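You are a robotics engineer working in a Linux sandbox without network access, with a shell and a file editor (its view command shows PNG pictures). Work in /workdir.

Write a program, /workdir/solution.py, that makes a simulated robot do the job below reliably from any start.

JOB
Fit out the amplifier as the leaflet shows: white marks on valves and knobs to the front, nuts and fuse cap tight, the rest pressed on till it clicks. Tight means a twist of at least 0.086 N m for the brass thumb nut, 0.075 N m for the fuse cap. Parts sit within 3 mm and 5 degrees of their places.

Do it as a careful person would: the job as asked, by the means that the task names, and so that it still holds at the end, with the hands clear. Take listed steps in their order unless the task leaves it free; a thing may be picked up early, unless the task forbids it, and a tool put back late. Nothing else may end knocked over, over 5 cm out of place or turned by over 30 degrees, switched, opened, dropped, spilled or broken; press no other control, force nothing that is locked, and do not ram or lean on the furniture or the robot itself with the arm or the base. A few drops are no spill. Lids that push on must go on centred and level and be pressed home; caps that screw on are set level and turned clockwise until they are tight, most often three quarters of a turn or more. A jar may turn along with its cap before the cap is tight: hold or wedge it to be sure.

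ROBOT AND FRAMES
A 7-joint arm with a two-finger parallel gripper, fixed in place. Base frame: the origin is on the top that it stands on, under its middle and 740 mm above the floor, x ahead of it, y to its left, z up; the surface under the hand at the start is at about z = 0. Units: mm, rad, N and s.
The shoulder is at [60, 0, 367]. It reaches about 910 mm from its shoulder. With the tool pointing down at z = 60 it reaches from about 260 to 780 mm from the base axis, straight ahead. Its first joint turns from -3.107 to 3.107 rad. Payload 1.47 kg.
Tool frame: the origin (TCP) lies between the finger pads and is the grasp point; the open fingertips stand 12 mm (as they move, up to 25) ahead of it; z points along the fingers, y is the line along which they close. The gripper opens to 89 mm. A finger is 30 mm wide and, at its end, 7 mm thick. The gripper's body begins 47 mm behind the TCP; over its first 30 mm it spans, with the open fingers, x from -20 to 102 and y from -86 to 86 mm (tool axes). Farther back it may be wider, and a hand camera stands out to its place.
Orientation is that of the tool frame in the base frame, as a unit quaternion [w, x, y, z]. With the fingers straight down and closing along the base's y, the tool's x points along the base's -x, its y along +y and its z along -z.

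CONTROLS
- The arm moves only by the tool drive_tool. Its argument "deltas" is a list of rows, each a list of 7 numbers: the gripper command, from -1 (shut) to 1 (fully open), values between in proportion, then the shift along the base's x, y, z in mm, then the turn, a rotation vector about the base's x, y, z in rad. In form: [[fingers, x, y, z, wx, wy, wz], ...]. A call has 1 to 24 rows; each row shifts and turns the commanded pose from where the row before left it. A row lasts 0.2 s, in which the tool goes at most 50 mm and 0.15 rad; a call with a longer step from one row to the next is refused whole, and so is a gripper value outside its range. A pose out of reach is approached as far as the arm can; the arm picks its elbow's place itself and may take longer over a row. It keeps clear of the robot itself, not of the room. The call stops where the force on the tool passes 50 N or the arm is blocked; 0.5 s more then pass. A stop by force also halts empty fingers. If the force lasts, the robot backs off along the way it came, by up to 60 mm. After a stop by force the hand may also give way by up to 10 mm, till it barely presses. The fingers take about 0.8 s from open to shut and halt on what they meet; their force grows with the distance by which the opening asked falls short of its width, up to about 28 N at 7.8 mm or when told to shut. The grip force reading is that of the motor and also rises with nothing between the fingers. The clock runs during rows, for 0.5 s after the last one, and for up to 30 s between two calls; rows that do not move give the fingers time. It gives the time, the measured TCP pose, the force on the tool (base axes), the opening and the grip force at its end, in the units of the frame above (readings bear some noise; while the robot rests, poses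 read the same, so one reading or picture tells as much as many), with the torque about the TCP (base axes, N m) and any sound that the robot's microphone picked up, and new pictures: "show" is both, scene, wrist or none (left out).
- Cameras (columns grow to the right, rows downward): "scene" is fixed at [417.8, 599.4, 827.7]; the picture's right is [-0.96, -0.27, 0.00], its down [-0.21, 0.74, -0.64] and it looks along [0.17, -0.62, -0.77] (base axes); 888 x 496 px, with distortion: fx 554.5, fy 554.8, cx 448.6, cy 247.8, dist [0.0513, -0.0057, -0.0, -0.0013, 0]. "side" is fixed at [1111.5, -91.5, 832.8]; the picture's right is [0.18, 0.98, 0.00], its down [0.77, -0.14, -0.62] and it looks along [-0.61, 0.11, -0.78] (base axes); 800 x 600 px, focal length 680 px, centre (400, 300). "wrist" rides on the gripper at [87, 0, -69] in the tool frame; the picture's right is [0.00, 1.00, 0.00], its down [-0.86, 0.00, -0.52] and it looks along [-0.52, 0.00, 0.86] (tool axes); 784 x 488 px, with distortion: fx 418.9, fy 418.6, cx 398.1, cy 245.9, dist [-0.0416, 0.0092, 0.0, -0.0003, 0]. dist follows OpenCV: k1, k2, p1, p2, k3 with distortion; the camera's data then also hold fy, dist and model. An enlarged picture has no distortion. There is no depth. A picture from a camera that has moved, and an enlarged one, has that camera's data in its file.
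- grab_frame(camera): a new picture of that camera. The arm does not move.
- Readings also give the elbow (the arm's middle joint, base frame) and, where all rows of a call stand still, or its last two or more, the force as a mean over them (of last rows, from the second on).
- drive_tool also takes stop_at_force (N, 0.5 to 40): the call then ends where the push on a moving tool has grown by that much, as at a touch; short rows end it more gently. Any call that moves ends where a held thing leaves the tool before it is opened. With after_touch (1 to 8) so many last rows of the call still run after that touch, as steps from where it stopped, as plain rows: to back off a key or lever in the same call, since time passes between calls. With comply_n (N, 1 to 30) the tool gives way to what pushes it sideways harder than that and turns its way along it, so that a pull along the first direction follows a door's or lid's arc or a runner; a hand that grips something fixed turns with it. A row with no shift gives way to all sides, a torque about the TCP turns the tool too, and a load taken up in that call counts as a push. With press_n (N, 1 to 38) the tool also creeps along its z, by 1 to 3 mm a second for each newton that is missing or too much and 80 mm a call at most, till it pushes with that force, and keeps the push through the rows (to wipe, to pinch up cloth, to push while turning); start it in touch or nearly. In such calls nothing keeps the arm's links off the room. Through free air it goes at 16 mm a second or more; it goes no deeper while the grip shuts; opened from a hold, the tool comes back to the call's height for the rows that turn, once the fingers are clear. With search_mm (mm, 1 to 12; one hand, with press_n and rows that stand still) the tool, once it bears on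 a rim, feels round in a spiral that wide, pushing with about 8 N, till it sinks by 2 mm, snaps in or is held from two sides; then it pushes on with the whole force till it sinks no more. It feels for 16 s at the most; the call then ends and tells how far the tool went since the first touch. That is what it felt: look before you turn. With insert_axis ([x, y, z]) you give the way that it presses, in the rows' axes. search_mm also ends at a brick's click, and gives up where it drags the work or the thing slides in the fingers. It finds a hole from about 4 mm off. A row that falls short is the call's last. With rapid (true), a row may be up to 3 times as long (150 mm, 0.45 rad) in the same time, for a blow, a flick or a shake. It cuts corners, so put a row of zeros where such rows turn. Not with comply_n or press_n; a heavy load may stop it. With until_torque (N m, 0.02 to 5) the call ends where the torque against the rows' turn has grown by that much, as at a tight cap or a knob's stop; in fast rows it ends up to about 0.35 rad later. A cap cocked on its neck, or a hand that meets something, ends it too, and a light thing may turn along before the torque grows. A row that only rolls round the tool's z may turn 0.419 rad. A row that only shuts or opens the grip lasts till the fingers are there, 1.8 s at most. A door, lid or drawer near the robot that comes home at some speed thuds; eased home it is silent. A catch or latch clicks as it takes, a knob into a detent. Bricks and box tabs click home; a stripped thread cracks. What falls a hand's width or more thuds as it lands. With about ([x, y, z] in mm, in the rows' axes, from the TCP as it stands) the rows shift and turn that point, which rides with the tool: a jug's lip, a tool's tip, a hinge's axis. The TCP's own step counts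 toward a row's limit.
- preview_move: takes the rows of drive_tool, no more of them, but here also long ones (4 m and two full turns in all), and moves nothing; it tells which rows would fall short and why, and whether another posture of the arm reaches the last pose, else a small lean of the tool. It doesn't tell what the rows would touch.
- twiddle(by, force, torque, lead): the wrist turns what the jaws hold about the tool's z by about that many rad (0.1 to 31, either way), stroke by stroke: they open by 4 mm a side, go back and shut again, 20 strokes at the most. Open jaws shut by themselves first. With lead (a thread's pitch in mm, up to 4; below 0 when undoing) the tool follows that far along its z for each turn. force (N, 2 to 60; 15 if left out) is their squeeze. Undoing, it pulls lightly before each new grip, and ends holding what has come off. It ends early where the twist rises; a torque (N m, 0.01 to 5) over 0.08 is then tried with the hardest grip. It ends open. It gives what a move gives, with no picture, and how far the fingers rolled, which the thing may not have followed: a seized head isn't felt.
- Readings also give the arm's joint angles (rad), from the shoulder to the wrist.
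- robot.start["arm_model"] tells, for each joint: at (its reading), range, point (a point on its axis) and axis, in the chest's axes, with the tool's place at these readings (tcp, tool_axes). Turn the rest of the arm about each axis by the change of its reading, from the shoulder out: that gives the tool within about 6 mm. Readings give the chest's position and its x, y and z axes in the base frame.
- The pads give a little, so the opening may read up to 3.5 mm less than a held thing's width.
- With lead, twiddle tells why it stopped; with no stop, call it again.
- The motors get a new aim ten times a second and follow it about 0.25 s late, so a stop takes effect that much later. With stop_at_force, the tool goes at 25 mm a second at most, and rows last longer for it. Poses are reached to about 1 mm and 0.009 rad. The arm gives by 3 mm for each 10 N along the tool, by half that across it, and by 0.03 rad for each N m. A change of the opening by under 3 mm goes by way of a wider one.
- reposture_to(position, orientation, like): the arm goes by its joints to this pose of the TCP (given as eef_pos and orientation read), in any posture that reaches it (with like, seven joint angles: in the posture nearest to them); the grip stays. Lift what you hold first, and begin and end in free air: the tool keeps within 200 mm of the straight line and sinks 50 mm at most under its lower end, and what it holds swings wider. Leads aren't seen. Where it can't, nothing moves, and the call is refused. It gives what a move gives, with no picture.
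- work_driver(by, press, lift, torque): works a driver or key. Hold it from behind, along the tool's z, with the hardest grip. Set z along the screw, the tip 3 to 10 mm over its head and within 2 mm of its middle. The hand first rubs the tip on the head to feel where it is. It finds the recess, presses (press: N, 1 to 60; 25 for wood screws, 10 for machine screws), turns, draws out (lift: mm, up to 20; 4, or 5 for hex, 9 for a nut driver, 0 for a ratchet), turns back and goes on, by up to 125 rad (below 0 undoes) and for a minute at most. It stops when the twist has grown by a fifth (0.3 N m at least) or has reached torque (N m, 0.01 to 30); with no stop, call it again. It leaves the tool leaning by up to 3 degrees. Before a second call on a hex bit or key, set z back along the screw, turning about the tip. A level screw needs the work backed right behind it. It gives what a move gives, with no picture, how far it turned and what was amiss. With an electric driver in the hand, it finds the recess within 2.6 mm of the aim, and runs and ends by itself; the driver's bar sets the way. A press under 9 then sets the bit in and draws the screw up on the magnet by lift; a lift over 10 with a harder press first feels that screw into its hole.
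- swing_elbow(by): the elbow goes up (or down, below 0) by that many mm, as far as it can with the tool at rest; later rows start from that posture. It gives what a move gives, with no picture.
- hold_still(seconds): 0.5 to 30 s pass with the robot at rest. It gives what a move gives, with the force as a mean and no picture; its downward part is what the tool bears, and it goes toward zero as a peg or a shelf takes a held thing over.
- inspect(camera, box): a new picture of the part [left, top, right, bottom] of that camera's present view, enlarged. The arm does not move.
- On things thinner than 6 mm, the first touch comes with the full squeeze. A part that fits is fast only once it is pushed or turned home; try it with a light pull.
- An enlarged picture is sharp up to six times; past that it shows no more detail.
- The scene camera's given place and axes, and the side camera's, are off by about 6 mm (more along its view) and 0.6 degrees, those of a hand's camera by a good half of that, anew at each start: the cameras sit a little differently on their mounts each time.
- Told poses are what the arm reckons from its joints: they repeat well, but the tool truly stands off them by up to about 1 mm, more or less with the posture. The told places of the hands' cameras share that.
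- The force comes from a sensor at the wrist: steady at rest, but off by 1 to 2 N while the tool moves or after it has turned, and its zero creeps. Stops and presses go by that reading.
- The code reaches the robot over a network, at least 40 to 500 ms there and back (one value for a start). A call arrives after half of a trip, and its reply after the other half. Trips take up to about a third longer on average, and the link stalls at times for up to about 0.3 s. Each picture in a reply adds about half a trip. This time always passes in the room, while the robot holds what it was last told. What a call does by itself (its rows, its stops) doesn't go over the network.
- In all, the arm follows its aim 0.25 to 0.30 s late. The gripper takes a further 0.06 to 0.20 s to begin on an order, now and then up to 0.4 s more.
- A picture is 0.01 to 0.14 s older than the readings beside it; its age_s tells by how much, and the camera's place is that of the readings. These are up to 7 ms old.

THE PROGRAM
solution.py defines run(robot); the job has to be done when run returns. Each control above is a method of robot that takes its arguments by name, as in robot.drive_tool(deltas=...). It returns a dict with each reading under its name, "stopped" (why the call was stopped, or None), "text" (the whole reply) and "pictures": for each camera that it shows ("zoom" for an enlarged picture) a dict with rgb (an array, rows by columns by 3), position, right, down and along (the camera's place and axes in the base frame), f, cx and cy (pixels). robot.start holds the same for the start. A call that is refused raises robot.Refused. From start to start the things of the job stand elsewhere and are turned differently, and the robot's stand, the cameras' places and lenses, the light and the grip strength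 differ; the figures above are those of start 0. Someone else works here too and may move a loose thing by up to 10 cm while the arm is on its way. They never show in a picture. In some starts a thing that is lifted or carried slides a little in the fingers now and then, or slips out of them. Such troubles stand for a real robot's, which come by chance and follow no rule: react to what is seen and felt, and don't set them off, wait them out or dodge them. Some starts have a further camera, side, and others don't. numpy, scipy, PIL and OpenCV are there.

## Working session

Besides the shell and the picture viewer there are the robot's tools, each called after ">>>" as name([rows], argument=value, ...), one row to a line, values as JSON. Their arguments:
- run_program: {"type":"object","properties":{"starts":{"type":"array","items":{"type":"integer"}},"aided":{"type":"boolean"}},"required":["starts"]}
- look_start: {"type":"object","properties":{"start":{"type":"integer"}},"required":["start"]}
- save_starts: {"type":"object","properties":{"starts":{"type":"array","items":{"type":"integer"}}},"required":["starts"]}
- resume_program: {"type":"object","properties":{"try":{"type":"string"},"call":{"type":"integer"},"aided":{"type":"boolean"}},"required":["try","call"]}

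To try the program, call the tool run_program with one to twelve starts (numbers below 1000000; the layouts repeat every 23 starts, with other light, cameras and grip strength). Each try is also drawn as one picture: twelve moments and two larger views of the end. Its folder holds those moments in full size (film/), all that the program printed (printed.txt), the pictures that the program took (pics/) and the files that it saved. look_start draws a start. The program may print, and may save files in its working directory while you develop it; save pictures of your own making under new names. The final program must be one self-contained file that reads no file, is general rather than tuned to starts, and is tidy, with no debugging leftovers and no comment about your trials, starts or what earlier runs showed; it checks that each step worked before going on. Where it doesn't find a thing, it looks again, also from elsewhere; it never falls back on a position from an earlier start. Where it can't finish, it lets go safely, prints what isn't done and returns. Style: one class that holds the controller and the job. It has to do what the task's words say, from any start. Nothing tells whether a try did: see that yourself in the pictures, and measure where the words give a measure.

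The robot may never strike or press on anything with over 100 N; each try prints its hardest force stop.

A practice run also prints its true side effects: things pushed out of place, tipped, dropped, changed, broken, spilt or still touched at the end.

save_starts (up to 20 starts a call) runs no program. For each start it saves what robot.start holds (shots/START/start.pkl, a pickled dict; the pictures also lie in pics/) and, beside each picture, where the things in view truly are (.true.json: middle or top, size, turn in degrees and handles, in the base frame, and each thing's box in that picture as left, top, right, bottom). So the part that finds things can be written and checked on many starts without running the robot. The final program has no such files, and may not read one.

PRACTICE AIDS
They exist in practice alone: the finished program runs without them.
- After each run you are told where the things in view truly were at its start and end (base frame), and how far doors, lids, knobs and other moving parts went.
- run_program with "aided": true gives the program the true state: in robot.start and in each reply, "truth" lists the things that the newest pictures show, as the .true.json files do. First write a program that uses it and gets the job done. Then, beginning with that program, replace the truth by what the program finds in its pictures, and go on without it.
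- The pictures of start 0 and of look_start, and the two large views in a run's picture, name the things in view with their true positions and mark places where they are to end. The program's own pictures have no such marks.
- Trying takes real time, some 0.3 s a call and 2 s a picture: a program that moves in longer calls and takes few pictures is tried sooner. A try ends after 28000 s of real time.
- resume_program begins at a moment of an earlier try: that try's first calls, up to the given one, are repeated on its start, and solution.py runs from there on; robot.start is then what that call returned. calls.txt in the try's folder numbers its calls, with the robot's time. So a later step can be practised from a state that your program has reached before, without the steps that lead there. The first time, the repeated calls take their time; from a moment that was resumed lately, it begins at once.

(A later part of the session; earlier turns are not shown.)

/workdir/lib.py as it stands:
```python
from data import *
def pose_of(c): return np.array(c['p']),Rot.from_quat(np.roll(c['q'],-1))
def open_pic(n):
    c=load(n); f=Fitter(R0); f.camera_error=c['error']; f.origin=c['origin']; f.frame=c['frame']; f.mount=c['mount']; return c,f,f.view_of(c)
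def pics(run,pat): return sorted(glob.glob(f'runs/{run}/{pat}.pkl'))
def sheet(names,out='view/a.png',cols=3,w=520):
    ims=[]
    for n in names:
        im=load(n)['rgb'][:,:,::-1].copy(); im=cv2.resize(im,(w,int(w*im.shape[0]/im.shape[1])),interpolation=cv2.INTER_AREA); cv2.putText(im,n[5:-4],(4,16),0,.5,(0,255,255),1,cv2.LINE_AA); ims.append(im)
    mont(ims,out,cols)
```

View /workdir/view/a.png

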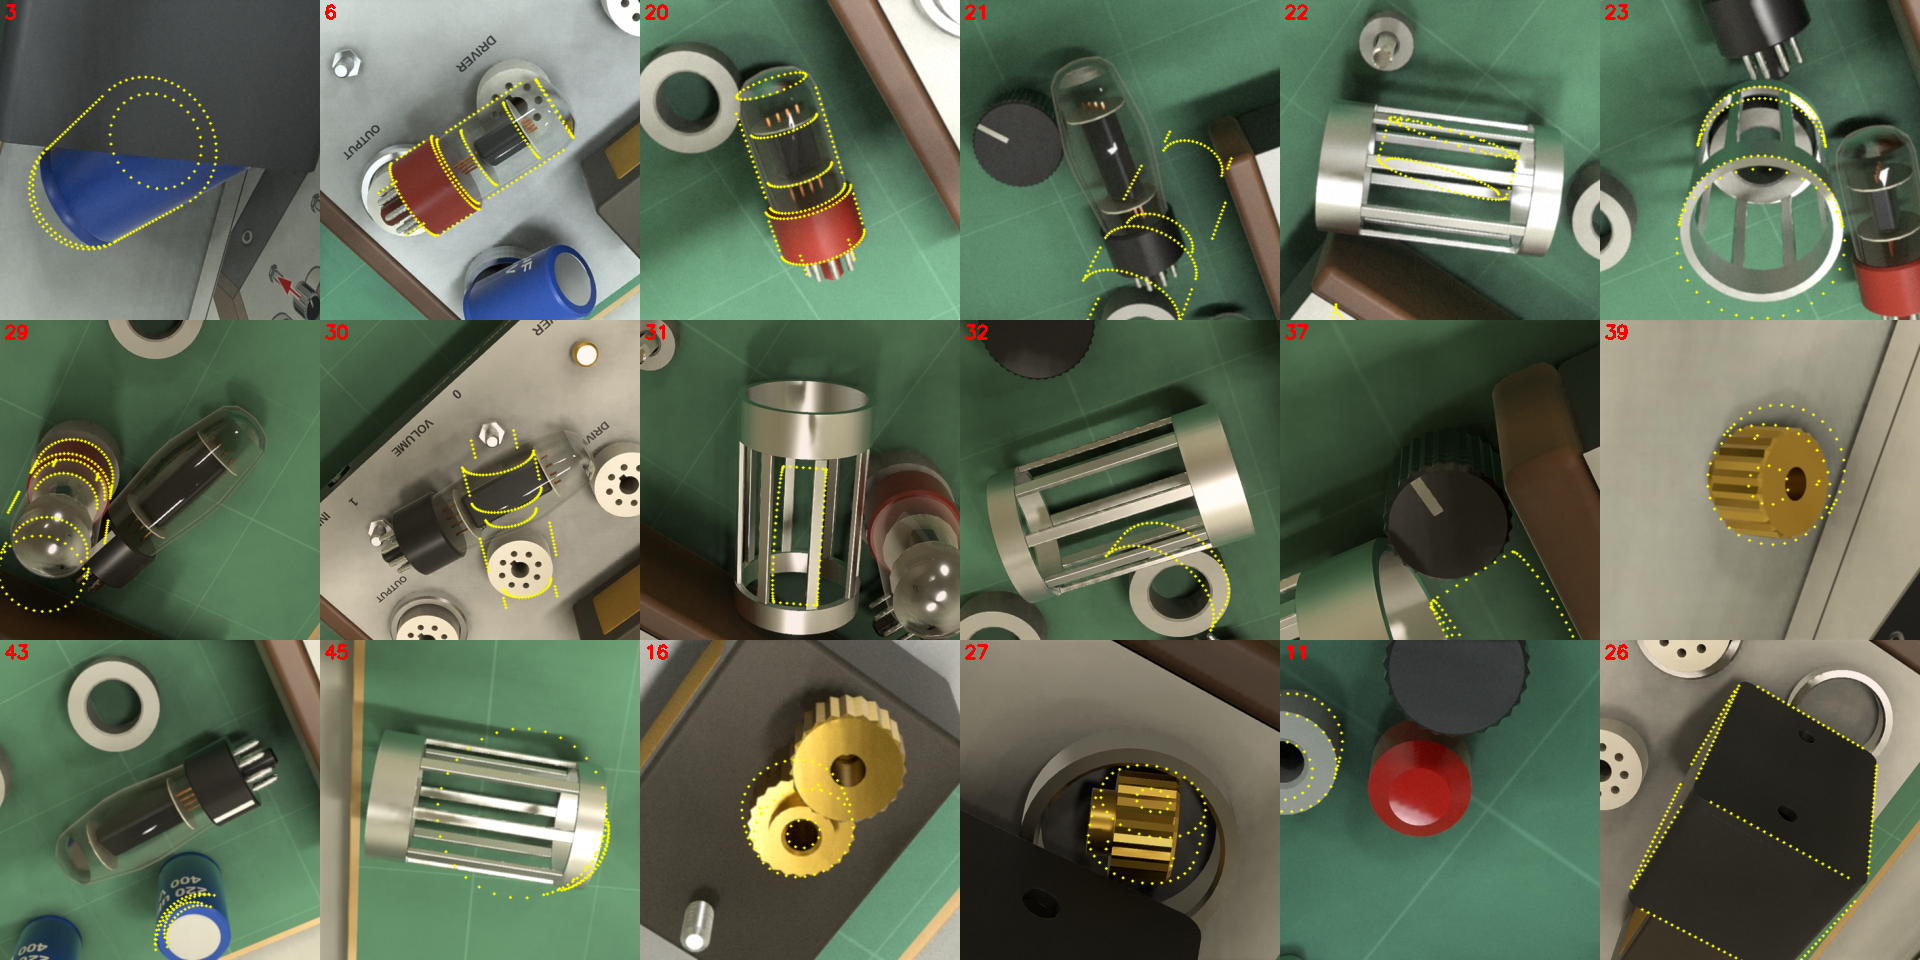

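```bash
cd /workdir && wc -l main.py && sed -n 1,520p main.py
```

```text
1461 main.py
"""Fits out the valve amplifier in the order of its leaflet.

Lengths are in mm, angles in rad, forces in N. The chassis frame has its origin on the top
plate in the middle of the socket row, x to the right as seen from the front, y to the back.
A part's frame has its origin under its axis, on the surface that it stands on, z up.
"""
import re
from functools import lru_cache
from itertools import product
from types import SimpleNamespace as Record

import cv2
import numpy as np
from scipy.optimize import least_squares
from scipy.spatial.transform import Rotation as Rot

UP = np.array([0.0, 0.0, 1.0])
SHOULDER = np.array([60.0, 0.0, 367.0])
UPPER_ARM, FOREARM = 297.0, 352.0
ELBOW_UP = [0.0, -0.1, 0.0, 2.0, 0.0, 1.2, 0.0]
WRIST_RANGE = 2.75
FULL_OPENING = 88.8
PLUMB_LEAN = 0.543
LEANS = np.radians([0, 7, -7, 14, -14, 20, 28, 36, 45])
WIDE_LEANS = np.radians(np.arange(-37.5, 76, 7.5))
STILL = np.zeros(6)

MAT_COLOUR = np.array([90, 155, 122], "f4")
MAT_THICKNESS = 12.0
PLATE_HEIGHT = 50.0
SOCKET_TOP = 15.0
SOCKET_X = (-90.0, -31.0, 31.0, 90.0)
TILE = 40
PLAIN_MARK = 0.2
MARK_PLAY = np.radians(2.5)
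LIKELY = 0.5
PIN_HOLES = [(8.73 * np.cos(a), 8.73 * np.sin(a)) for a in np.radians(np.arange(22.5, 360, 45))]


# Obstacles on and round the chassis: x, y, half length, half width, corner radius, top.
FIXTURES = ([(0, 0, 2000, 2000, 0, -PLATE_HEIGHT - MAT_THICKNESS), (0, -7, 388, 138, 0, -PLATE_HEIGHT),
             (0, 8, 123, 86, 5, 0), (0, 62, 26, 18, 5, 44), (-96, -54, 0, 0, 8, 18), (-52, -54, 0, 0, 5, 7)]
            + [(x, 0, 0, 0, 15, SOCKET_TOP) for x in SOCKET_X]
            + [(x, 62, 0, 0, 19, 10) for x in (-90, 90)]
            + [(x, 62, 0, 0, 3, 56) for x in (-22, 22)]
            + [(x, -54, 0, 0, 3, 14) for x in (0, 70)]
            + [(-22, 370 + 20 * i, 220, 197, 5, 40 * i - 20) for i in range(7)])


def shape_of(rims=(), under=(), walls=(), holes=(), lines=(), **more):
    """The edges of a thing.

    rims (z, radius, side that shows) are seen from above and under from below. Walls are
    (z, z, radius), holes (x, y, z, radius) and lines (start, end, normals of their faces).
    """
    return Record(rims=rims, under=under, walls=walls, holes=holes, lines=lines, **more)


def kind_of(name, seats, radius, height, width, span, tips, entry, rest=0.0, half=(0, 0), cup=None,
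            mark=None, thread=None, catch=True, **more):
    """A kind of part.

    It has its width over the heights in span, and is taken with the fingertips at the height
    tips. Its foot meets the seat at the height entry over the plate and ends at rest. tints
    are rims of a known colour; fallen holds the edges that matter only once it has fallen.
    """
    return shape_of(name=name, seats=seats, radius=radius, height=height, width=width, span=span,
                    tips=tips, lift=height + 14 - tips, entry=entry, rest=rest, half=half, cup=cup,
                    mark=mark, thread=thread, catch=catch, **more)


def valve(colour, dome, glass):
    rims = [(15.6, 15.9, "near"), (33.9, 15.95, "near"), (44, 11.85, "near"), (dome - 14, 11.85, "near")]
    return dict(rims=rims + [(34.9, 14, "near"), (dome, 12.3, "all")], walls=[(17, 31, 15.9)],
                mark=((0, -16, 19), (0, -16, 31)),
                tints=[(colour, 34, 15, "near"), ("grey", dome, 6, "all")],
                cup=shape_of([(0, 17.9, "near")], radius=18, top=15),
                fallen=shape_of(under=rims, walls=glass + [(4, 14, 9.3)]))


def knurled(radius, top, bore):
    ends = [(top - 1, radius + 0.85, "near"), (0.4, radius + 0.85, "near")]
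    return dict(rims=[(top - 0.6, radius + 0.65, "far"), (top, radius, "near"), *ends],
                walls=[(1, top - 1, radius + 0.87)], tints=[("black", top, radius - 2, "all")],
                fallen=shape_of(under=[*ends, (0.4, radius + 0.85, "far"), (0, bore, "all")]))


def box_edges(length, width, height):
    """The twelve edges of a box with rounded corners, those of its top first."""
    half, edges = np.array([length, width, height]) / 2, []
    for along, sides in product(range(3), product((1, -1), repeat=2)):
        faces = np.delete(np.eye(3), along, axis=0) * np.c_[list(sides)]
        centre, reach = half * (faces.sum(axis=0) + UP), (half - 5) * np.eye(3)[along]
        edges.append((centre - reach, centre + reach, faces))
    return sorted(edges, key=lambda edge: -edge[2][:, 2].sum())


SOCKET = shape_of(holes=[(x, y, 0, 1.5) for x, y in PIN_HOLES] + [(0, 0, 0, 4.2)])
COVER = kind_of("transformer cover", [(0, 62)], 4, 47, 70, (2, 45), 14, 44, half=(31, 23), catch=False,
                holes=[(x, 0, 47, 2.9) for x in (-22, 22)], tints=[("black", 47, 14, "all")],
                lines=box_edges(70, 54, 47)[:4], fallen=shape_of(lines=box_edges(70, 54, 47)[4:]))
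NUT = kind_of("brass thumb nut", [(-22, 62), (22, 62)], 9, 14, 17.5, (5, 14), 4, 56, rest=47,
              rims=[(14, 8.38, "all"), (14, 2.72, "all"), (4.4, 8.87, "near")],
              walls=[(5, 13, 8.95)], tints=[("brass", 14, 5.5, "all")],
              thread=Record(pitch=0.8, tight=0.086, aim=0.135),
              fallen=shape_of(under=[(13.5, 8.8, "near"), (4.4, 8.87, "near"), (0, 5.5, "all"),
                                     (0, 2.72, "all")], walls=[(0.5, 4, 5.5)]))
CAPACITOR = kind_of("capacitor", [(-90, 62), (90, 62)], 15, 48, 30, (2, 47), 16, 10,
                    rims=[(48, 10.7, "all"), (47, 14.9, "far"), (1.4, 15, "near")],
                    walls=[(3, 45, 14.9)], tints=[("blue", 47.5, 12.8, "all")],
                    fallen=shape_of([(4.5, 15, "near")], under=[(47, 14.9, "near"), (4.5, 15, "near"),
                                                                (0.5, 14.7, "all")]))
SMALL_VALVE = kind_of("small valve", [(-31, 0), (31, 0)], 16, 82, 28.5, (36, 68), 38, 14,
                      **valve("maroon", 76.3, [(38, 72, 14.2)]))
LARGE_VALVE = kind_of("large valve", [(-90, 0), (90, 0)], 17, 104, 32.5, (36, 88), 47, 14,
                      **valve("black", 97.3, [(52, 72, 16.5), (88, 96, 12.9)]))
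GUARD = kind_of("valve guard", [(-90, 0), (90, 0)], 22.5, 76, 45, (62, 76), 54, 10,
                rims=[(76, 22.4, "all"), (76, 19.83, "all"), (9.35, 22.4, "near"),
                      (62, 22.4, "near"), (62, 19.83, "far")],
                walls=[(62, 75, 22.4)], tints=[("grey", 76, 21.1, "all")],
                fallen=shape_of([(0, 22.4, "near")], walls=[(1, 9, 22.4)],
                                under=[(z, 22.4, "near") for z in (9.35, 62, 76)] + [(0, 22.4, "all")]))
FUSE = kind_of("fuse", [(-96, -54)], 3, 32, 6, (0, 32), 22, 18, catch=False,
               rims=[(32, 2.5, "all"), (25.5, 3.05, "near")], walls=[(13, 25, 2.9)],
               tints=[("grey", 12, 6.7, "near")],
               cup=shape_of([(12, 8.95, "all"), (12, 4.4, "near"), (0, 8.9, "near")],
                            walls=[(1, 11, 8.9)], radius=10, top=12),
               fallen=shape_of([(z, 3, "near") for z in (0, 6.5)], walls=[(1, 13, 3), (25, 31, 3)],
                               under=[(z, 3, "near") for z in (0, 6.5, 25.5, 32)]))
FUSE_CAP = kind_of("fuse cap", [(-96, -54)], 11, 24, 22, (1, 23), 7, 18, rest=12, **knurled(10, 24, 8),
                   thread=Record(pitch=1.5, tight=0.075, aim=0.16))
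LENS = kind_of("lamp lens", [(-52, -54)], 8.5, 15, 17, (0, 11.5), 3.5, 7, walls=[(1, 11, 8.44)],
               rims=[(15, 4.97, "all"), (11.5, 8.46, "all"), (0, 8.44, "near")],
               tints=[("red", 14, 5.5, "all")],
               fallen=shape_of(under=[(11.5, 8.46, "near"), (0, 8.44, "all"), (0, 5.3, "all")]))
LARGE_KNOB = kind_of("large knob", [(0, -54)], 18, 20, 36, (1, 19), 4, 14, rest=3,
                     **knurled(17, 20, 3.3), mark=((0, -5, 20), (0, -16, 20)))
SMALL_KNOB = kind_of("small knob", [(70, -54)], 11, 18, 22, (1, 17), 4, 14, rest=3,
                     **knurled(10, 18, 3.3), mark=((0, -4, 18), (0, -9, 18)))
LEAFLET = (COVER, NUT, CAPACITOR, SMALL_VALVE, LARGE_VALVE, GUARD, FUSE, FUSE_CAP, LENS,
           LARGE_KNOB, SMALL_KNOB)


def wrap(angle):
    return (angle + np.pi) % (2 * np.pi) - np.pi


def unit(vectors):
    return vectors / np.linalg.norm(vectors, axis=-1, keepdims=True)


def level(angles):
    """Level unit vectors at these compass angles."""
    return np.stack([np.cos(angles), np.sin(angles), np.zeros_like(angles)], axis=-1)


def spin(angle):
    return Rot.from_rotvec(angle * UP)


def downward(yaw, lean=0.0):
    """Fingers down with the camera's side towards yaw, then leant towards that side."""
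    return spin(yaw) * Rot.from_rotvec([np.pi, 0, 0]) * Rot.from_rotvec([0, lean, 0])


def heading(turn):
    """The yaw of a tool orientation made by downward()."""
    closing = turn.apply([0, 1, 0])
    return np.arctan2(closing[0], -closing[1])


def bearing(point):
    return np.arctan2(point[1] - SHOULDER[1], point[0] - SHOULDER[0])


def wrist_angle(point, turn):
    return wrap(heading(turn) - bearing(point))


def wrist_place(point, turn):
    """Where the arm's wrist lies from the shoulder at this pose of the tool."""
    axis = turn.apply(UP)
    arm = point - 247 * axis - SHOULDER
    return arm - 76 * unit(arm - (arm @ axis) * axis)


def spare_reach(point, turn):
    return UPPER_ARM + FOREARM - np.linalg.norm(wrist_place(point, turn))


def elbow_room(point, turn):
    """How much farther the raised elbow may swing back at this pose; a wall may be close."""
    wrist = wrist_place(point, turn)
    length = np.linalg.norm(wrist)
    fold = (UPPER_ARM ** 2 + length ** 2 - FOREARM ** 2) / (2 * UPPER_ARM * length)
    return 90 + UPPER_ARM * np.cos(np.arcsin(wrist[2] / length) + np.arccos(np.clip(fold, -1, 1)))


def reachable(point, turn):
    wrist = wrist_place(point, turn)
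    return (elbow_room(point, turn) > 0 and spare_reach(point, turn) > 5
            and abs(wrist_angle(point, turn)) < WRIST_RANGE
            and abs(bearing(SHOULDER + wrist)) < 1.1 and np.linalg.norm(wrist) > 180)


def within_reach(point, turn):
    """The point, shifted away from the robot or towards it as far as the arm needs."""
    outward = level(bearing(point))
    while elbow_room(point, turn) < 0 and np.linalg.norm(point[:2]) < 600:
        point = point + 4 * outward
    while spare_reach(point, turn) < 5 and np.linalg.norm(point[:2]) > 600:
        point = point - 4 * outward
    return point


def fingertip(opening):
    """How far the fingertips stand ahead of the TCP."""
    return np.sqrt(55 ** 2 - (opening / 2 - 9) ** 2) - 30


@lru_cache(maxsize=None)
def hand_points(opening):
    """Points on the hand and its camera, in the tool frame."""
    tip, side = fingertip(opening), opening / 2
    boxes = [((-26, 26), (0, 52), (-43, -43)), ((-32, 32), (0, 52), (-85, -85)),
             ((-38, 38), (0, 52), (-125, -125)), ((-45, 45), (0, 52), (-170, -170)),
             ((-55, 55), (0, 55), (-230, -230)),
             ((-58, -33), (0, 15), (-88, -77)), ((72, 110), (0, 16), (-90, -58)),
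             ((30, 72), (0, 12), (-80, -80)),
             ((-16, 16), (side, side + 7), (tip - 40, tip)),
             ((-9, 9), (side + 14, side + 14), (tip - 40, tip - 9)),
             ((-15, 15), (side + 19, side + 19), (tip - 50, tip - 38)),
             ((-8, 8), (side + 19, side + 36), (tip - 60, tip - 50)),
             ((-8, 8), (side + 36, side + 53), (tip - 75, tip - 60))]
    half = np.array([point for box in boxes for point in product(
        *(np.linspace(low, high, int(np.ceil((high - low) / 11)) + 1) for low, high in box))])
    return np.vstack([half, half * [1, -1, 1]])


def project(view, points):
    local = (points - view.position) @ view.axes.T
    return (local[..., :2] / np.maximum(local[..., 2:], 1) * view.f + view.centre).astype("f4")


def on_plane(view, pixels, height):
    """The points at this height that these pixels show."""
    rays = (pixels - view.centre) / view.f @ view.axes[:2] + view.axes[2]
    return view.position + rays * ((height - view.position[2]) / rays[..., 2:])


def sample(image, pixels):
    """The image's values at a table of pixels, NaN outside of it."""
    return cv2.remap(image, np.ascontiguousarray(pixels), None, cv2.INTER_LINEAR,
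                     borderValue=(np.nan,) * 4)


def outline(shape, eye, origin, turn):
    """Points on the edges of a shape that show from eye, and the edges' directions."""
    local = turn.inv().apply(eye - origin)
    facing, distance = np.arctan2(local[1], local[0]), np.hypot(local[0], local[1])
    points, directions = [], []

    def add_arc(centre, radius, first, last):
        count = int(np.clip((last - first) * radius / 1.5, 4, 32))
        angles = facing + first + (np.arange(count) + 0.5) / count * (last - first)
        points.append(centre + radius * level(angles))
        directions.append(level(angles + np.pi / 2))

    def add_line(start, end):
        count = int(np.clip(np.linalg.norm(end - start) / 2, 2, 24))
        points.append(start + np.outer((np.arange(count) + 0.5) / count, end - start))
        directions.append(np.tile(unit(end - start), (count, 1)))

    for height, radius, side in ([rim for rim in shape.rims if rim[0] <= local[2]]
                                 + [rim for rim in shape.under if rim[0] > local[2]]):
        flank = np.arccos(min(1.0, radius / max(distance, 1e-3)))
        first, last = {"all": (-np.pi, np.pi), "near": (-flank, flank),
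                       "far": (flank, 2 * np.pi - flank)}[side]
        if last - first < 0.5:
            first, last = -np.pi, np.pi
        add_arc(height * UP, radius, first, last)
    for x, y, height, radius in shape.holes:
        if height < local[2]:
            add_arc(np.array([x, y, height]), radius, -np.pi, np.pi)
    for low, high, radius in shape.walls:
        if distance > radius + 0.15 * abs(local[2]):
            for sign in (-1, 1):
                foot = radius * level(facing + sign * np.arccos(radius / distance))
                add_line(foot + low * UP, foot + high * UP)
    for start, end, faces in shape.lines:
        if (faces @ (local - start)).max() > 0:
            add_line(start, end)
    return origin + turn.apply(np.vstack(points)), turn.apply(np.vstack(directions))


def edge_offsets(view, points, directions, reach):
    """How far the picture's edges lie from these points, and along which normals."""
    rays = points - view.position
    normals = unit(np.cross(rays, directions))
    pixel = np.linalg.norm(rays[0]) / view.f
    count = int(max(4, 2 * reach / pixel))
    steps = np.arange(-count, count + 1) * pixel / 2
    strip = sample(view.light, project(view, points[:, None] + steps[:, None] * normals[:, None]))
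    slope = np.nan_to_num(np.linalg.norm(np.gradient(strip, axis=1), axis=2))
    contrast = slope / np.nan_to_num(strip.mean(axis=2) + 0.003, nan=1) ** 0.7
    rising = np.diff(slope, axis=1) > 0
    peaks = contrast[:, 1:-1] * (rising[:, :-1] & ~rising[:, 1:])
    best = (np.sqrt(peaks) * (1.5 - np.abs(steps[1:-1]) / steps[-1])).argmax(axis=1)
    rows = np.arange(len(points))
    before, at, after = (slope[rows, best + i] for i in range(3))
    offsets = steps[best + 1] + pixel / 4 * (before - after) / (before - 2 * at + after - 1e-9)
    strength = peaks[rows, best]
    return offsets, normals, strength ** 2 / (strength ** 2 + 0.012 ** 2)


def fit_pose(shape, views, origin, turn, spread, axes=np.eye(3), reaches=(1.6, 1.0, 0.6, 0.4)):
    """Moves a shape's outline onto the pictures' edges.

    spread is how far it may shift along and turn about each of axes. Returns the origin,
    the turn and the share of the outline that lies on edges.
    """
    moved = np.zeros(6)
    stiffness = np.diag(1 / np.maximum(spread, 1e-6) ** 2)
    for reach in reaches:
        slopes, offsets, weights = [], [], []
        for view in views:
            points, directions = outline(shape, view.position, origin, turn)
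            offset, normals, weight = edge_offsets(view, points, directions, reach)
            slopes.append(np.c_[normals @ axes.T, np.cross(points - origin, normals) @ axes.T])
            offsets.append(np.where(weight > 0, offset, 0))
            weights.append(weight)
        slopes, offsets, weights = np.vstack(slopes), np.hstack(offsets), np.hstack(weights)
        step = np.zeros(6)
        for _ in range(6):
            misses = offsets - slopes @ step
            weighted = slopes.T * weights / (1 + (3 * misses / reach) ** 2) ** 2 / 0.3 ** 2
            step = np.linalg.solve(weighted @ slopes + stiffness,
                                   weighted @ offsets - stiffness @ moved)
        moved += step
        origin, turn = origin + step[:3] @ axes, Rot.from_rotvec(step[3:] @ axes) * turn
    return origin, turn, np.mean(weights * (np.abs(misses) < reach * 0.6))


def socket_matches(view, centre, yaw, half, pitch, turns=(0.0,)):
    """How well a valve socket matches at each point of a level patch, and those points."""
    def patch(half):
        steps = np.arange(-int(half / pitch), int(half / pitch) + 1) * pitch
        return np.dstack([*np.meshgrid(steps, steps), np.zeros((len(steps),) * 2)])

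    points, face = centre + patch(half) @ spin(yaw).as_matrix().T, patch(13)
    grey = np.nan_to_num(sample(view.smooth, project(view, points))).mean(axis=2)
    matches = []
    for turn in turns:
        gap = np.min([np.linalg.norm(face - spin(turn).apply([x, y, z]), axis=2) - radius
                      for x, y, z, radius in SOCKET.holes], axis=0)
        template = np.clip(gap / pitch + 0.5, 0, 1).astype("f4")
        matches.append(cv2.matchTemplate(grey, template, cv2.TM_CCOEFF_NORMED))
    border = len(face) // 2
    return np.max(matches, axis=0), points[border:-border, border:-border]


def is_green(rgb):
    red, green, blue = np.moveaxis(rgb.astype("f4"), -1, 0)
    return (green > 1.25 * red + 4) & (green > 1.03 * blue) & (blue > 0.85 * red)


def footprint(kind):
    """The radius that a loose part surely takes up."""
    return kind.cup.radius if kind.cup else kind.radius + min(kind.half)


def joined(shape, other):
    return shape_of(**{key: [*getattr(shape, key), *getattr(other, key)] for key in vars(shape_of())})


def standing(kind):
    """The shape of a loose part, with the cup that it stands in."""
    return joined(kind, kind.cup) if kind.cup else kind


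def digest(view, point, density=1.5):
    """The picture at so many pixels to the mm round point, as edge directions and colours."""
    scale = min(1.0, density * np.linalg.norm(point - view.position) / view.f)
    rgb = cv2.resize(view.rgb, None, fx=scale, fy=scale, interpolation=cv2.INTER_AREA).astype("f4")
    mat = is_green(rgb)
    if mat.mean() > 0.05:
        rgb *= MAT_COLOUR / np.median(rgb[mat], axis=0)
    smooth = cv2.GaussianBlur(rgb, (0, 0), 0.8)
    down, across = np.gradient(smooth, axis=(0, 1))
    tensor = np.dstack([down ** 2 - across ** 2, -2 * across * down]).reshape(*mat.shape, 2, 3)
    power = cv2.GaussianBlur((down ** 2 + across ** 2).sum(axis=2), (0, 0), 1.5)
    edges = cv2.GaussianBlur(tensor.sum(axis=3), (0, 0), 1.5) / (power + 40)[..., None]
    red, green, blue = np.moveaxis(smooth, 2, 0) + 8
    grey = smooth.max(axis=2) + 8 < 1.3 * (smooth.min(axis=2) + 12)
    colours = {"grey": grey & (green > 70), "black": grey & (green < 160),
               "red": red > 1.5 * green, "maroon": red > 1.13 * green,
               "blue": (blue > 1.25 * green) & (blue > 1.4 * red),
               "brass": (red > green) & (green > 0.67 * red) & (green > 1.1 * blue) | (red > 215)
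               & (green > 215)}
    return Record(position=view.position, axes=view.axes, f=view.f * scale, edges=edges,
                  centre=(view.centre + 0.5) * scale - 0.5,
                  colours={name: mask.astype("f4") for name, mask in colours.items()})


def edge_match(shape, digested, origin, turn, shifts=np.zeros((1, 3))):
    """How well the picture's edges suit a shape at origin plus each of shifts."""
    points, directions = outline(shape, digested.position, origin, turn)
    dx, dy = unit(project(digested, points + directions) - project(digested, points)).T
    edges = sample(digested.edges, project(digested, points + shifts[:, None]))
    suits = (edges * np.c_[dx * dx - dy * dy, 2 * dx * dy]).sum(axis=2)
    return np.nansum(suits, axis=1) / np.maximum(np.isfinite(suits).sum(axis=1), 0.7 * len(points))


def tint_match(kind, digested, origin, turn, shifts=np.zeros((1, 3))):
    """How well the picture's colours suit a part at origin plus each of shifts."""
    shares = []
    for colour, *rim in kind.tints:
        points = outline(shape_of([rim]), digested.position, origin, turn)[0] + shifts[:, None]
        shares.append(np.nan_to_num(sample(digested.colours[colour], project(digested, points))))
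    return np.prod([share.mean(axis=1) for share in shares], axis=0)


def likeness(kind, shape, digests, origin, turn, shifts=np.zeros((1, 3))):
    """Edges and colours together, as the best pictures have them; 0.5 and more is a find."""
    edges = [edge_match(shape, digested, origin, turn, shifts) for digested in digests]
    tints = [tint_match(kind, digested, origin, turn, shifts) for digested in digests]
    return np.sort(edges, axis=0)[-2:].mean(axis=0) * (0.5 + 0.5 * np.max(tints, axis=0))


def spot_parts(kind, views, digests, tiles, frame):
    """Parts of this kind that seem to stand on these tiles of the bench, with their scores."""
    shape = standing(kind)
    shifts = np.array(list(product(np.arange(-TILE, TILE + 1, 4) / 2, repeat=2)))
    shifts = np.c_[shifts, np.zeros(len(shifts))]
    turns = [frame * spin(angle) for angle in np.arange(0, np.pi if kind is COVER else 0.1, np.pi / 18)]
    for tile in tiles:
        tints = [tint_match(kind, each, tile, turns[0], shifts) for each in digests]
        near = shifts[np.max(tints, axis=0) > 0.5]
        if not len(near):
            continue
        scores = np.array([likeness(kind, shape, digests, tile, turn, near) for turn in turns])
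        turn, shift = np.unravel_index(scores.argmax(), scores.shape)
        if scores.max() < 0.3:
            continue
        origin, turn, _ = fit_pose(shape, views, tile + near[shift], turns[turn],
                                   [2, 2, 0, 0, 0, 0.1 * (kind is COVER)], reaches=(3, 2, 1.3))
        score = likeness(kind, shape, digests, origin, turn)[0]
        if kind is LARGE_VALVE and any(tint_match(SMALL_VALVE, each, origin, turn) > 0.6
                                       for each in digests):
            continue
        if kind in (LARGE_KNOB, SMALL_KNOB, FUSE_CAP):
            marks = [find_mark(kind, view, origin, turn) for view in views]
            angle, plain = sorted(marks, key=lambda mark: mark[1])[-2]
            if (plain > PLAIN_MARK) != (kind is not FUSE_CAP):
                continue
            turn = turn * spin(angle * (kind is not FUSE_CAP))
        yield Record(kind=kind, origin=origin, turn=turn, score=score, mark_seen=False)


def find_mark(kind, view, origin, turn):
    """The turn about the part's axis that brings its white mark onto the picture's, and how
    plainly the mark shows."""
    angles = np.radians(np.arange(-180, 180, 1.0))
    stripe = np.linspace(*(kind.mark or ((0, -4, kind.height), (0, -9, kind.height))), 6)
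    spins = turn.as_matrix() @ Rot.from_rotvec(np.outer(angles, UP)).as_matrix()
    left, middle, right = (
        np.nan_to_num(sample(view.smooth, project(
            view, origin + (stripe + [x, 0, 0]) @ spins.transpose(0, 2, 1))).min(axis=2)).mean(axis=1)
        for x in (-2.6, 0, 2.6))
    contrast = (middle - np.maximum(left, right)) / (middle + 20)
    if kind.cup:
        contrast *= -spins[:, :, 1] @ unit((view.position - origin) * [1, 1, 0]) > 0.45
    best = angles[contrast.argmax()]
    weights = np.maximum(contrast - contrast.max() / 2, 0) * (np.abs(wrap(angles - best)) < 0.5)
    return best + weights @ wrap(angles - best) / (weights.sum() + 1e-9), contrast.max()


def hull_points(kind):
    """Points round a part's foot and top, in its own frame."""
    ring = level(np.arange(16) * np.pi / 8)
    foot = np.vstack([kind.radius * ring + np.sign(ring.round(3)) * [*kind.half, 0], [0, 0, 0]])
    return np.vstack([foot, foot + kind.height * UP])


def attitudes(kind):
    """The ways in which a fallen part may lie, close enough together for a search."""
    step = min(0.35, 6 / kind.height, 3 / max(1, *kind.half))
    for tilt, roll in product(np.radians([0, 25, 48, 68, 81, 92, 104, 120, 150, 180]),
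                              (0, np.pi / 2) if kind is COVER else (0,)):
        count = 2 * np.pi / step * (1 if kind is COVER else np.sin(tilt))
        for yaw in np.linspace(0, 2 * np.pi, max(1, int(count)), endpoint=False):
            yield Rot.from_euler("ZXZ", [yaw, tilt, roll])


def fit_fallen(kind, views, spots):
    """The part of this kind that best suits the pictures, with its lowest point near one of spots."""
    shape, half = joined(kind, kind.fallen), kind.height / 2 * UP
    coarse, fine = ([digest(view, spots.mean(axis=0), density) for view in views]
                    for density in (0.6 if kind.height > 40 else 0.9, 2))
    starts = []
    for turn in attitudes(kind):
        origin = -np.r_[turn.apply(half)[:2], turn.apply(hull_points(kind))[:, 2].min()]
        scores = sum(edge_match(shape, each, spots[0] + origin, turn, spots - spots[0]) for each in coarse)
        starts.append((scores.max(), origin + spots[scores.argmax()], turn))
    parts = []
    for _, origin, turn in sorted(starts, key=lambda start: -start[0])[:10]:
        for _ in range(2):
            origin, turn, _ = fit_pose(shape, views, origin, turn, [4, 4, 4, 0.15, 0.15, 0.15],
                                       reaches=(4, 3, 2, 1.5, 1, 0.6))
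            score = np.mean([edge_match(shape, each, origin, turn) for each in fine])
            parts.append(Record(kind=kind, origin=origin, turn=turn, score=score, mark_seen=False))
            origin, turn = origin + turn.apply(2 * half), turn * Rot.from_rotvec([np.pi, 0, 0])
    fit_fallen.debug = parts
    return max(parts, key=lambda part: part.score)


def middle_of(part):
    return part.origin + part.turn.apply(UP) * part.kind.height / 2
```

```bash
cd /workdir && cat /tmp/bash_jobs.1000/a35ce517a573/stdout | tail -60; cat t37.py
```

```text
0 start0/022_cov 3 score 0.52 flip 0.51 err [1.2 2.5 0.4] tilt 88/90 91s 
1 start0/031_nut 3 score 0.77 flip 0.64 err [ 0.3  0.6 -0.1] tilt 0/0 3s 
2 start0/040_nut 3 score 0.71 flip 0.58 err [ 0.1  0.3 -0.1] tilt 1/0 3s 
3 start0/049_cap 3 score 0.31 flip 0.20 err [ 4.1  7.5 11.6] tilt 45/84 22s BAD
4 start0/058_cap 3 score 0.72 flip 0.61 err [-0.4  0.1 -1.5] tilt 68/67 15s 
5 start0/069_sv 3 score 0.64 flip 0.56 err [ 0.   0.2 -1.1] tilt 26/25 35s 
6 start0/082_sv 3 score 0.55 flip 0.14 err [-0.   0.  -0.3] tilt 93/93 35s 
7 start0/091_gu 3 score 0.72 flip 0.69 err [ 0.4  0.5 -1. ] tilt 25/25 26s 
8 start0/100_gu 3 score 0.71 flip 0.66 err [ 0.8 -0.7 -0.9] tilt 24/26 31s 
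9 start0/109_fu 3 score 0.42 flip 0.40 err [-0.3  0.8 -0.6] tilt 90/90 3s 
10 start0/118_fc 3 score 0.75 flip 0.61 err [0.8 0.2 0.1] tilt 0/0 5s 
11 start0/127_le 3 score 0.80 flip 0.78 err [ 7.8 21.7 -0.2] tilt 1/0 3s BAD
12 start0/136_lk 3 score 0.83 flip 0.75 err [-0.3  0.2 -0.9] tilt 0/0 9s 
13 start0/145_sk 3 score 0.71 flip 0.60 err [ 0.1  0.4 -0.6] tilt 2/0 3s 
14 start6/022_cov 3 score 0.64 flip 0.62 err [ 0.4 -0.5 -0.1] tilt 0/0 73s 
15 start6/031_nut 3 score 0.60 flip 0.45 err [0.7 0.2 0.7] tilt 0/0 4s 
16 start6/040_nut 3 score 0.62 flip 0.61 err [ 1.   0.5 -1.3] tilt 13/180 3s BAD
17 start6/049_cap 3 score 0.58 flip 0.50 err [ 0.8 -0.2  0.3] tilt 95/97 17s 
18 start6/058_cap 3 score 0.62 flip 0.60 err [ 0.2  0.4 -0.4] tilt 111/113 13s 
19 start6/072_sv 3 score 0.62 flip 0.50 err [0.1 0.2 0.3] tilt 25/25 37s 
20 start6/085_sv 3 score 0.61 flip 0.32 err [0.  0.5 0.4] tilt 92/93 31s 
21 start6/095_lv 3 score 0.20 flip 0.09 err [  8.8 -13.5  43.4] tilt 151/89 41s BAD
22 start6/104_gu 3 score 0.32 flip 0.25 err [-18.3   8.2  10.5] tilt 103/90 29s BAD
23 start6/113_gu 3 score 0.69 flip 0.59 err [0.2 0.4 9.4] tilt 180/0 29s BAD
24 start6/123_fc 3 score 0.58 flip 0.53 err [-0.4 -0.4  0.7] tilt 91/90 5s 
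25 start6/134_sk 3 score 0.46 flip 0.42 err [0.5 0.2 0.8] tilt 91/90 3s 
26 start9/022_cov 3 score 0.70 flip 0.68 err [ 0.2 -0.3  2. ] tilt 106/73 73s BAD
27 start9/031_nut 3 score 0.38 flip 0.37 err [ 0.8 -3.1  8.6] tilt 70/90 3s BAD
28 start9/045_sv 3 score 0.60 flip 0.09 err [-0.4  0.3  1.9] tilt 92/93 31s 
29 start9/055_lv 3 score 0.50 flip 0.32 err [22.4 28.4 38.9] tilt 1/92 41s BAD
30 start9/065_lv 3 score 0.31 flip 0.12 err [-15.3 -15.6  -9.1] tilt 95/89 56s BAD
31 start9/074_gu 3 score 0.35 flip 0.28 err [-13.2 -29.2  16. ] tilt 94/90 28s BAD
32 start9/083_gu 3 score 0.39 flip 0.28 err [-38.5 -18.4  18. ] tilt 148/90 25s BAD
33 start9/092_fu 3 score 0.48 flip 0.48 err [-0.4 -0.3  1.5] tilt 89/90 3s 
34 start9/101_fc 3 score 0.66 flip 0.52 err [ 0.1 -0.8  1.9] tilt 0/0 4s 
35 start9/110_le 3 score 0.81 flip 0.71 err [ 0.2 -1.   1.7] tilt 0/0 3s 
36 start9/119_lk 3 score 0.63 flip 0.60 err [ 0.2 -0.6  2.2] tilt 0/0 4s 
37 start9/128_sk 3 score 0.43 flip 0.39 err [-16.7 -16.4   8.3] tilt 72/0 3s BAD
39 start10/031_nut 1 score 0.58 flip 0.50 err [12.3 -6.8 28.7] tilt 13/53 1s BAD
41 start10/057_sv 3 score 0.57 flip 0.12 err [ 1.6 -0.1  1.3] tilt 100/100 35s 
43 start10/077_lv 3 score 0.41 flip 0.35 err [-20.2 -19.6  54.9] tilt 151/92 38s BAD
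45 start10/095_gu 3 score 0.24 flip 0.19 err [17.4 -5.9 26.2] tilt 151/90 40s BAD
47 start10/121_sk 3 score 0.67 flip 0.57 err [1.  0.3 0.1] tilt 2/3 4s 
from lib import *
import sys
def cases():
    for run in ['020_start0','020_start6','020_start9','020_start10']:
        N=pics(run,'*_near*'); i=0; old=[]
        while i<len(N):
            g=[N[i]]
            while i+len(g)<len(N) and int(N[i+len(g)].split('/')[-1][:3])==int(N[i].split('/')[-1][:3])+len(g): g.append(N[i+len(g)])
            i+=len(g); yield g
if __name__=='__main__':
  rng=np.random.default_rng(0); ims=[]; part=int(sys.argv[1]); only=sys.argv[2:] 
  for j,g in enumerate(cases()):
    k=g[0].split('_')[-2]
    if j%2!=part or only and k not in only: continue
    kind=KIND[k]; V=[]
    for n in g: c,f,v=open_pic(n); V.append(v)
    T=[t for t in things(c) if NAMES.get(t['name']) is kind]; t=min(T,key=lambda t:np.linalg.norm(project(v,np.array(t['centre']))-[392,244])); C=np.array(t['centre'])-[.5,0,1]
    if k!='cov' and g[0][5:16] not in('020_start0/',): f.fitted=[Record(kind=COVER,origin=f.on_chassis([0,62,0]),turn=f.frame)]
    t0=time.time(); p=fit_fallen(kind,V,f.resting_places(kind,C+rng.uniform(-1,1,3)*(4+kind.height/8)))
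    ax=p.turn.apply(UP); flip=max([q.score for q in fit_fallen.debug if q.turn.apply(UP)@ax<-.8] or [0])
    e=middle_of(p)-C; tilt=np.degrees(np.arccos(np.clip(ax[2],-1,1)))
    print(j,g[0][9:-9],len(g),'score %.2f flip %.2f'%(p.score,flip),'err',e.round(1),'tilt %.0f/%d'%(tilt,t['tilt']),'%.0fs'%(time.time()-t0),'BAD' if np.linalg.norm(e)>3.5 or abs(tilt-t['tilt'])>6 else '',flush=True)
    im=V[0].rgb[:,:,::-1].copy(); overlay(V[0],joined(kind,kind.fallen),p.origin,p.turn,im,(0,255,255),28); im=cv2.resize(im[:,148:636],(320,320),interpolation=cv2.INTER_AREA); cv2.putText(im,str(j),(4,18),0,.6,(0,0,255),2); cv2.imwrite('view/f%02d.png'%j,im)
```

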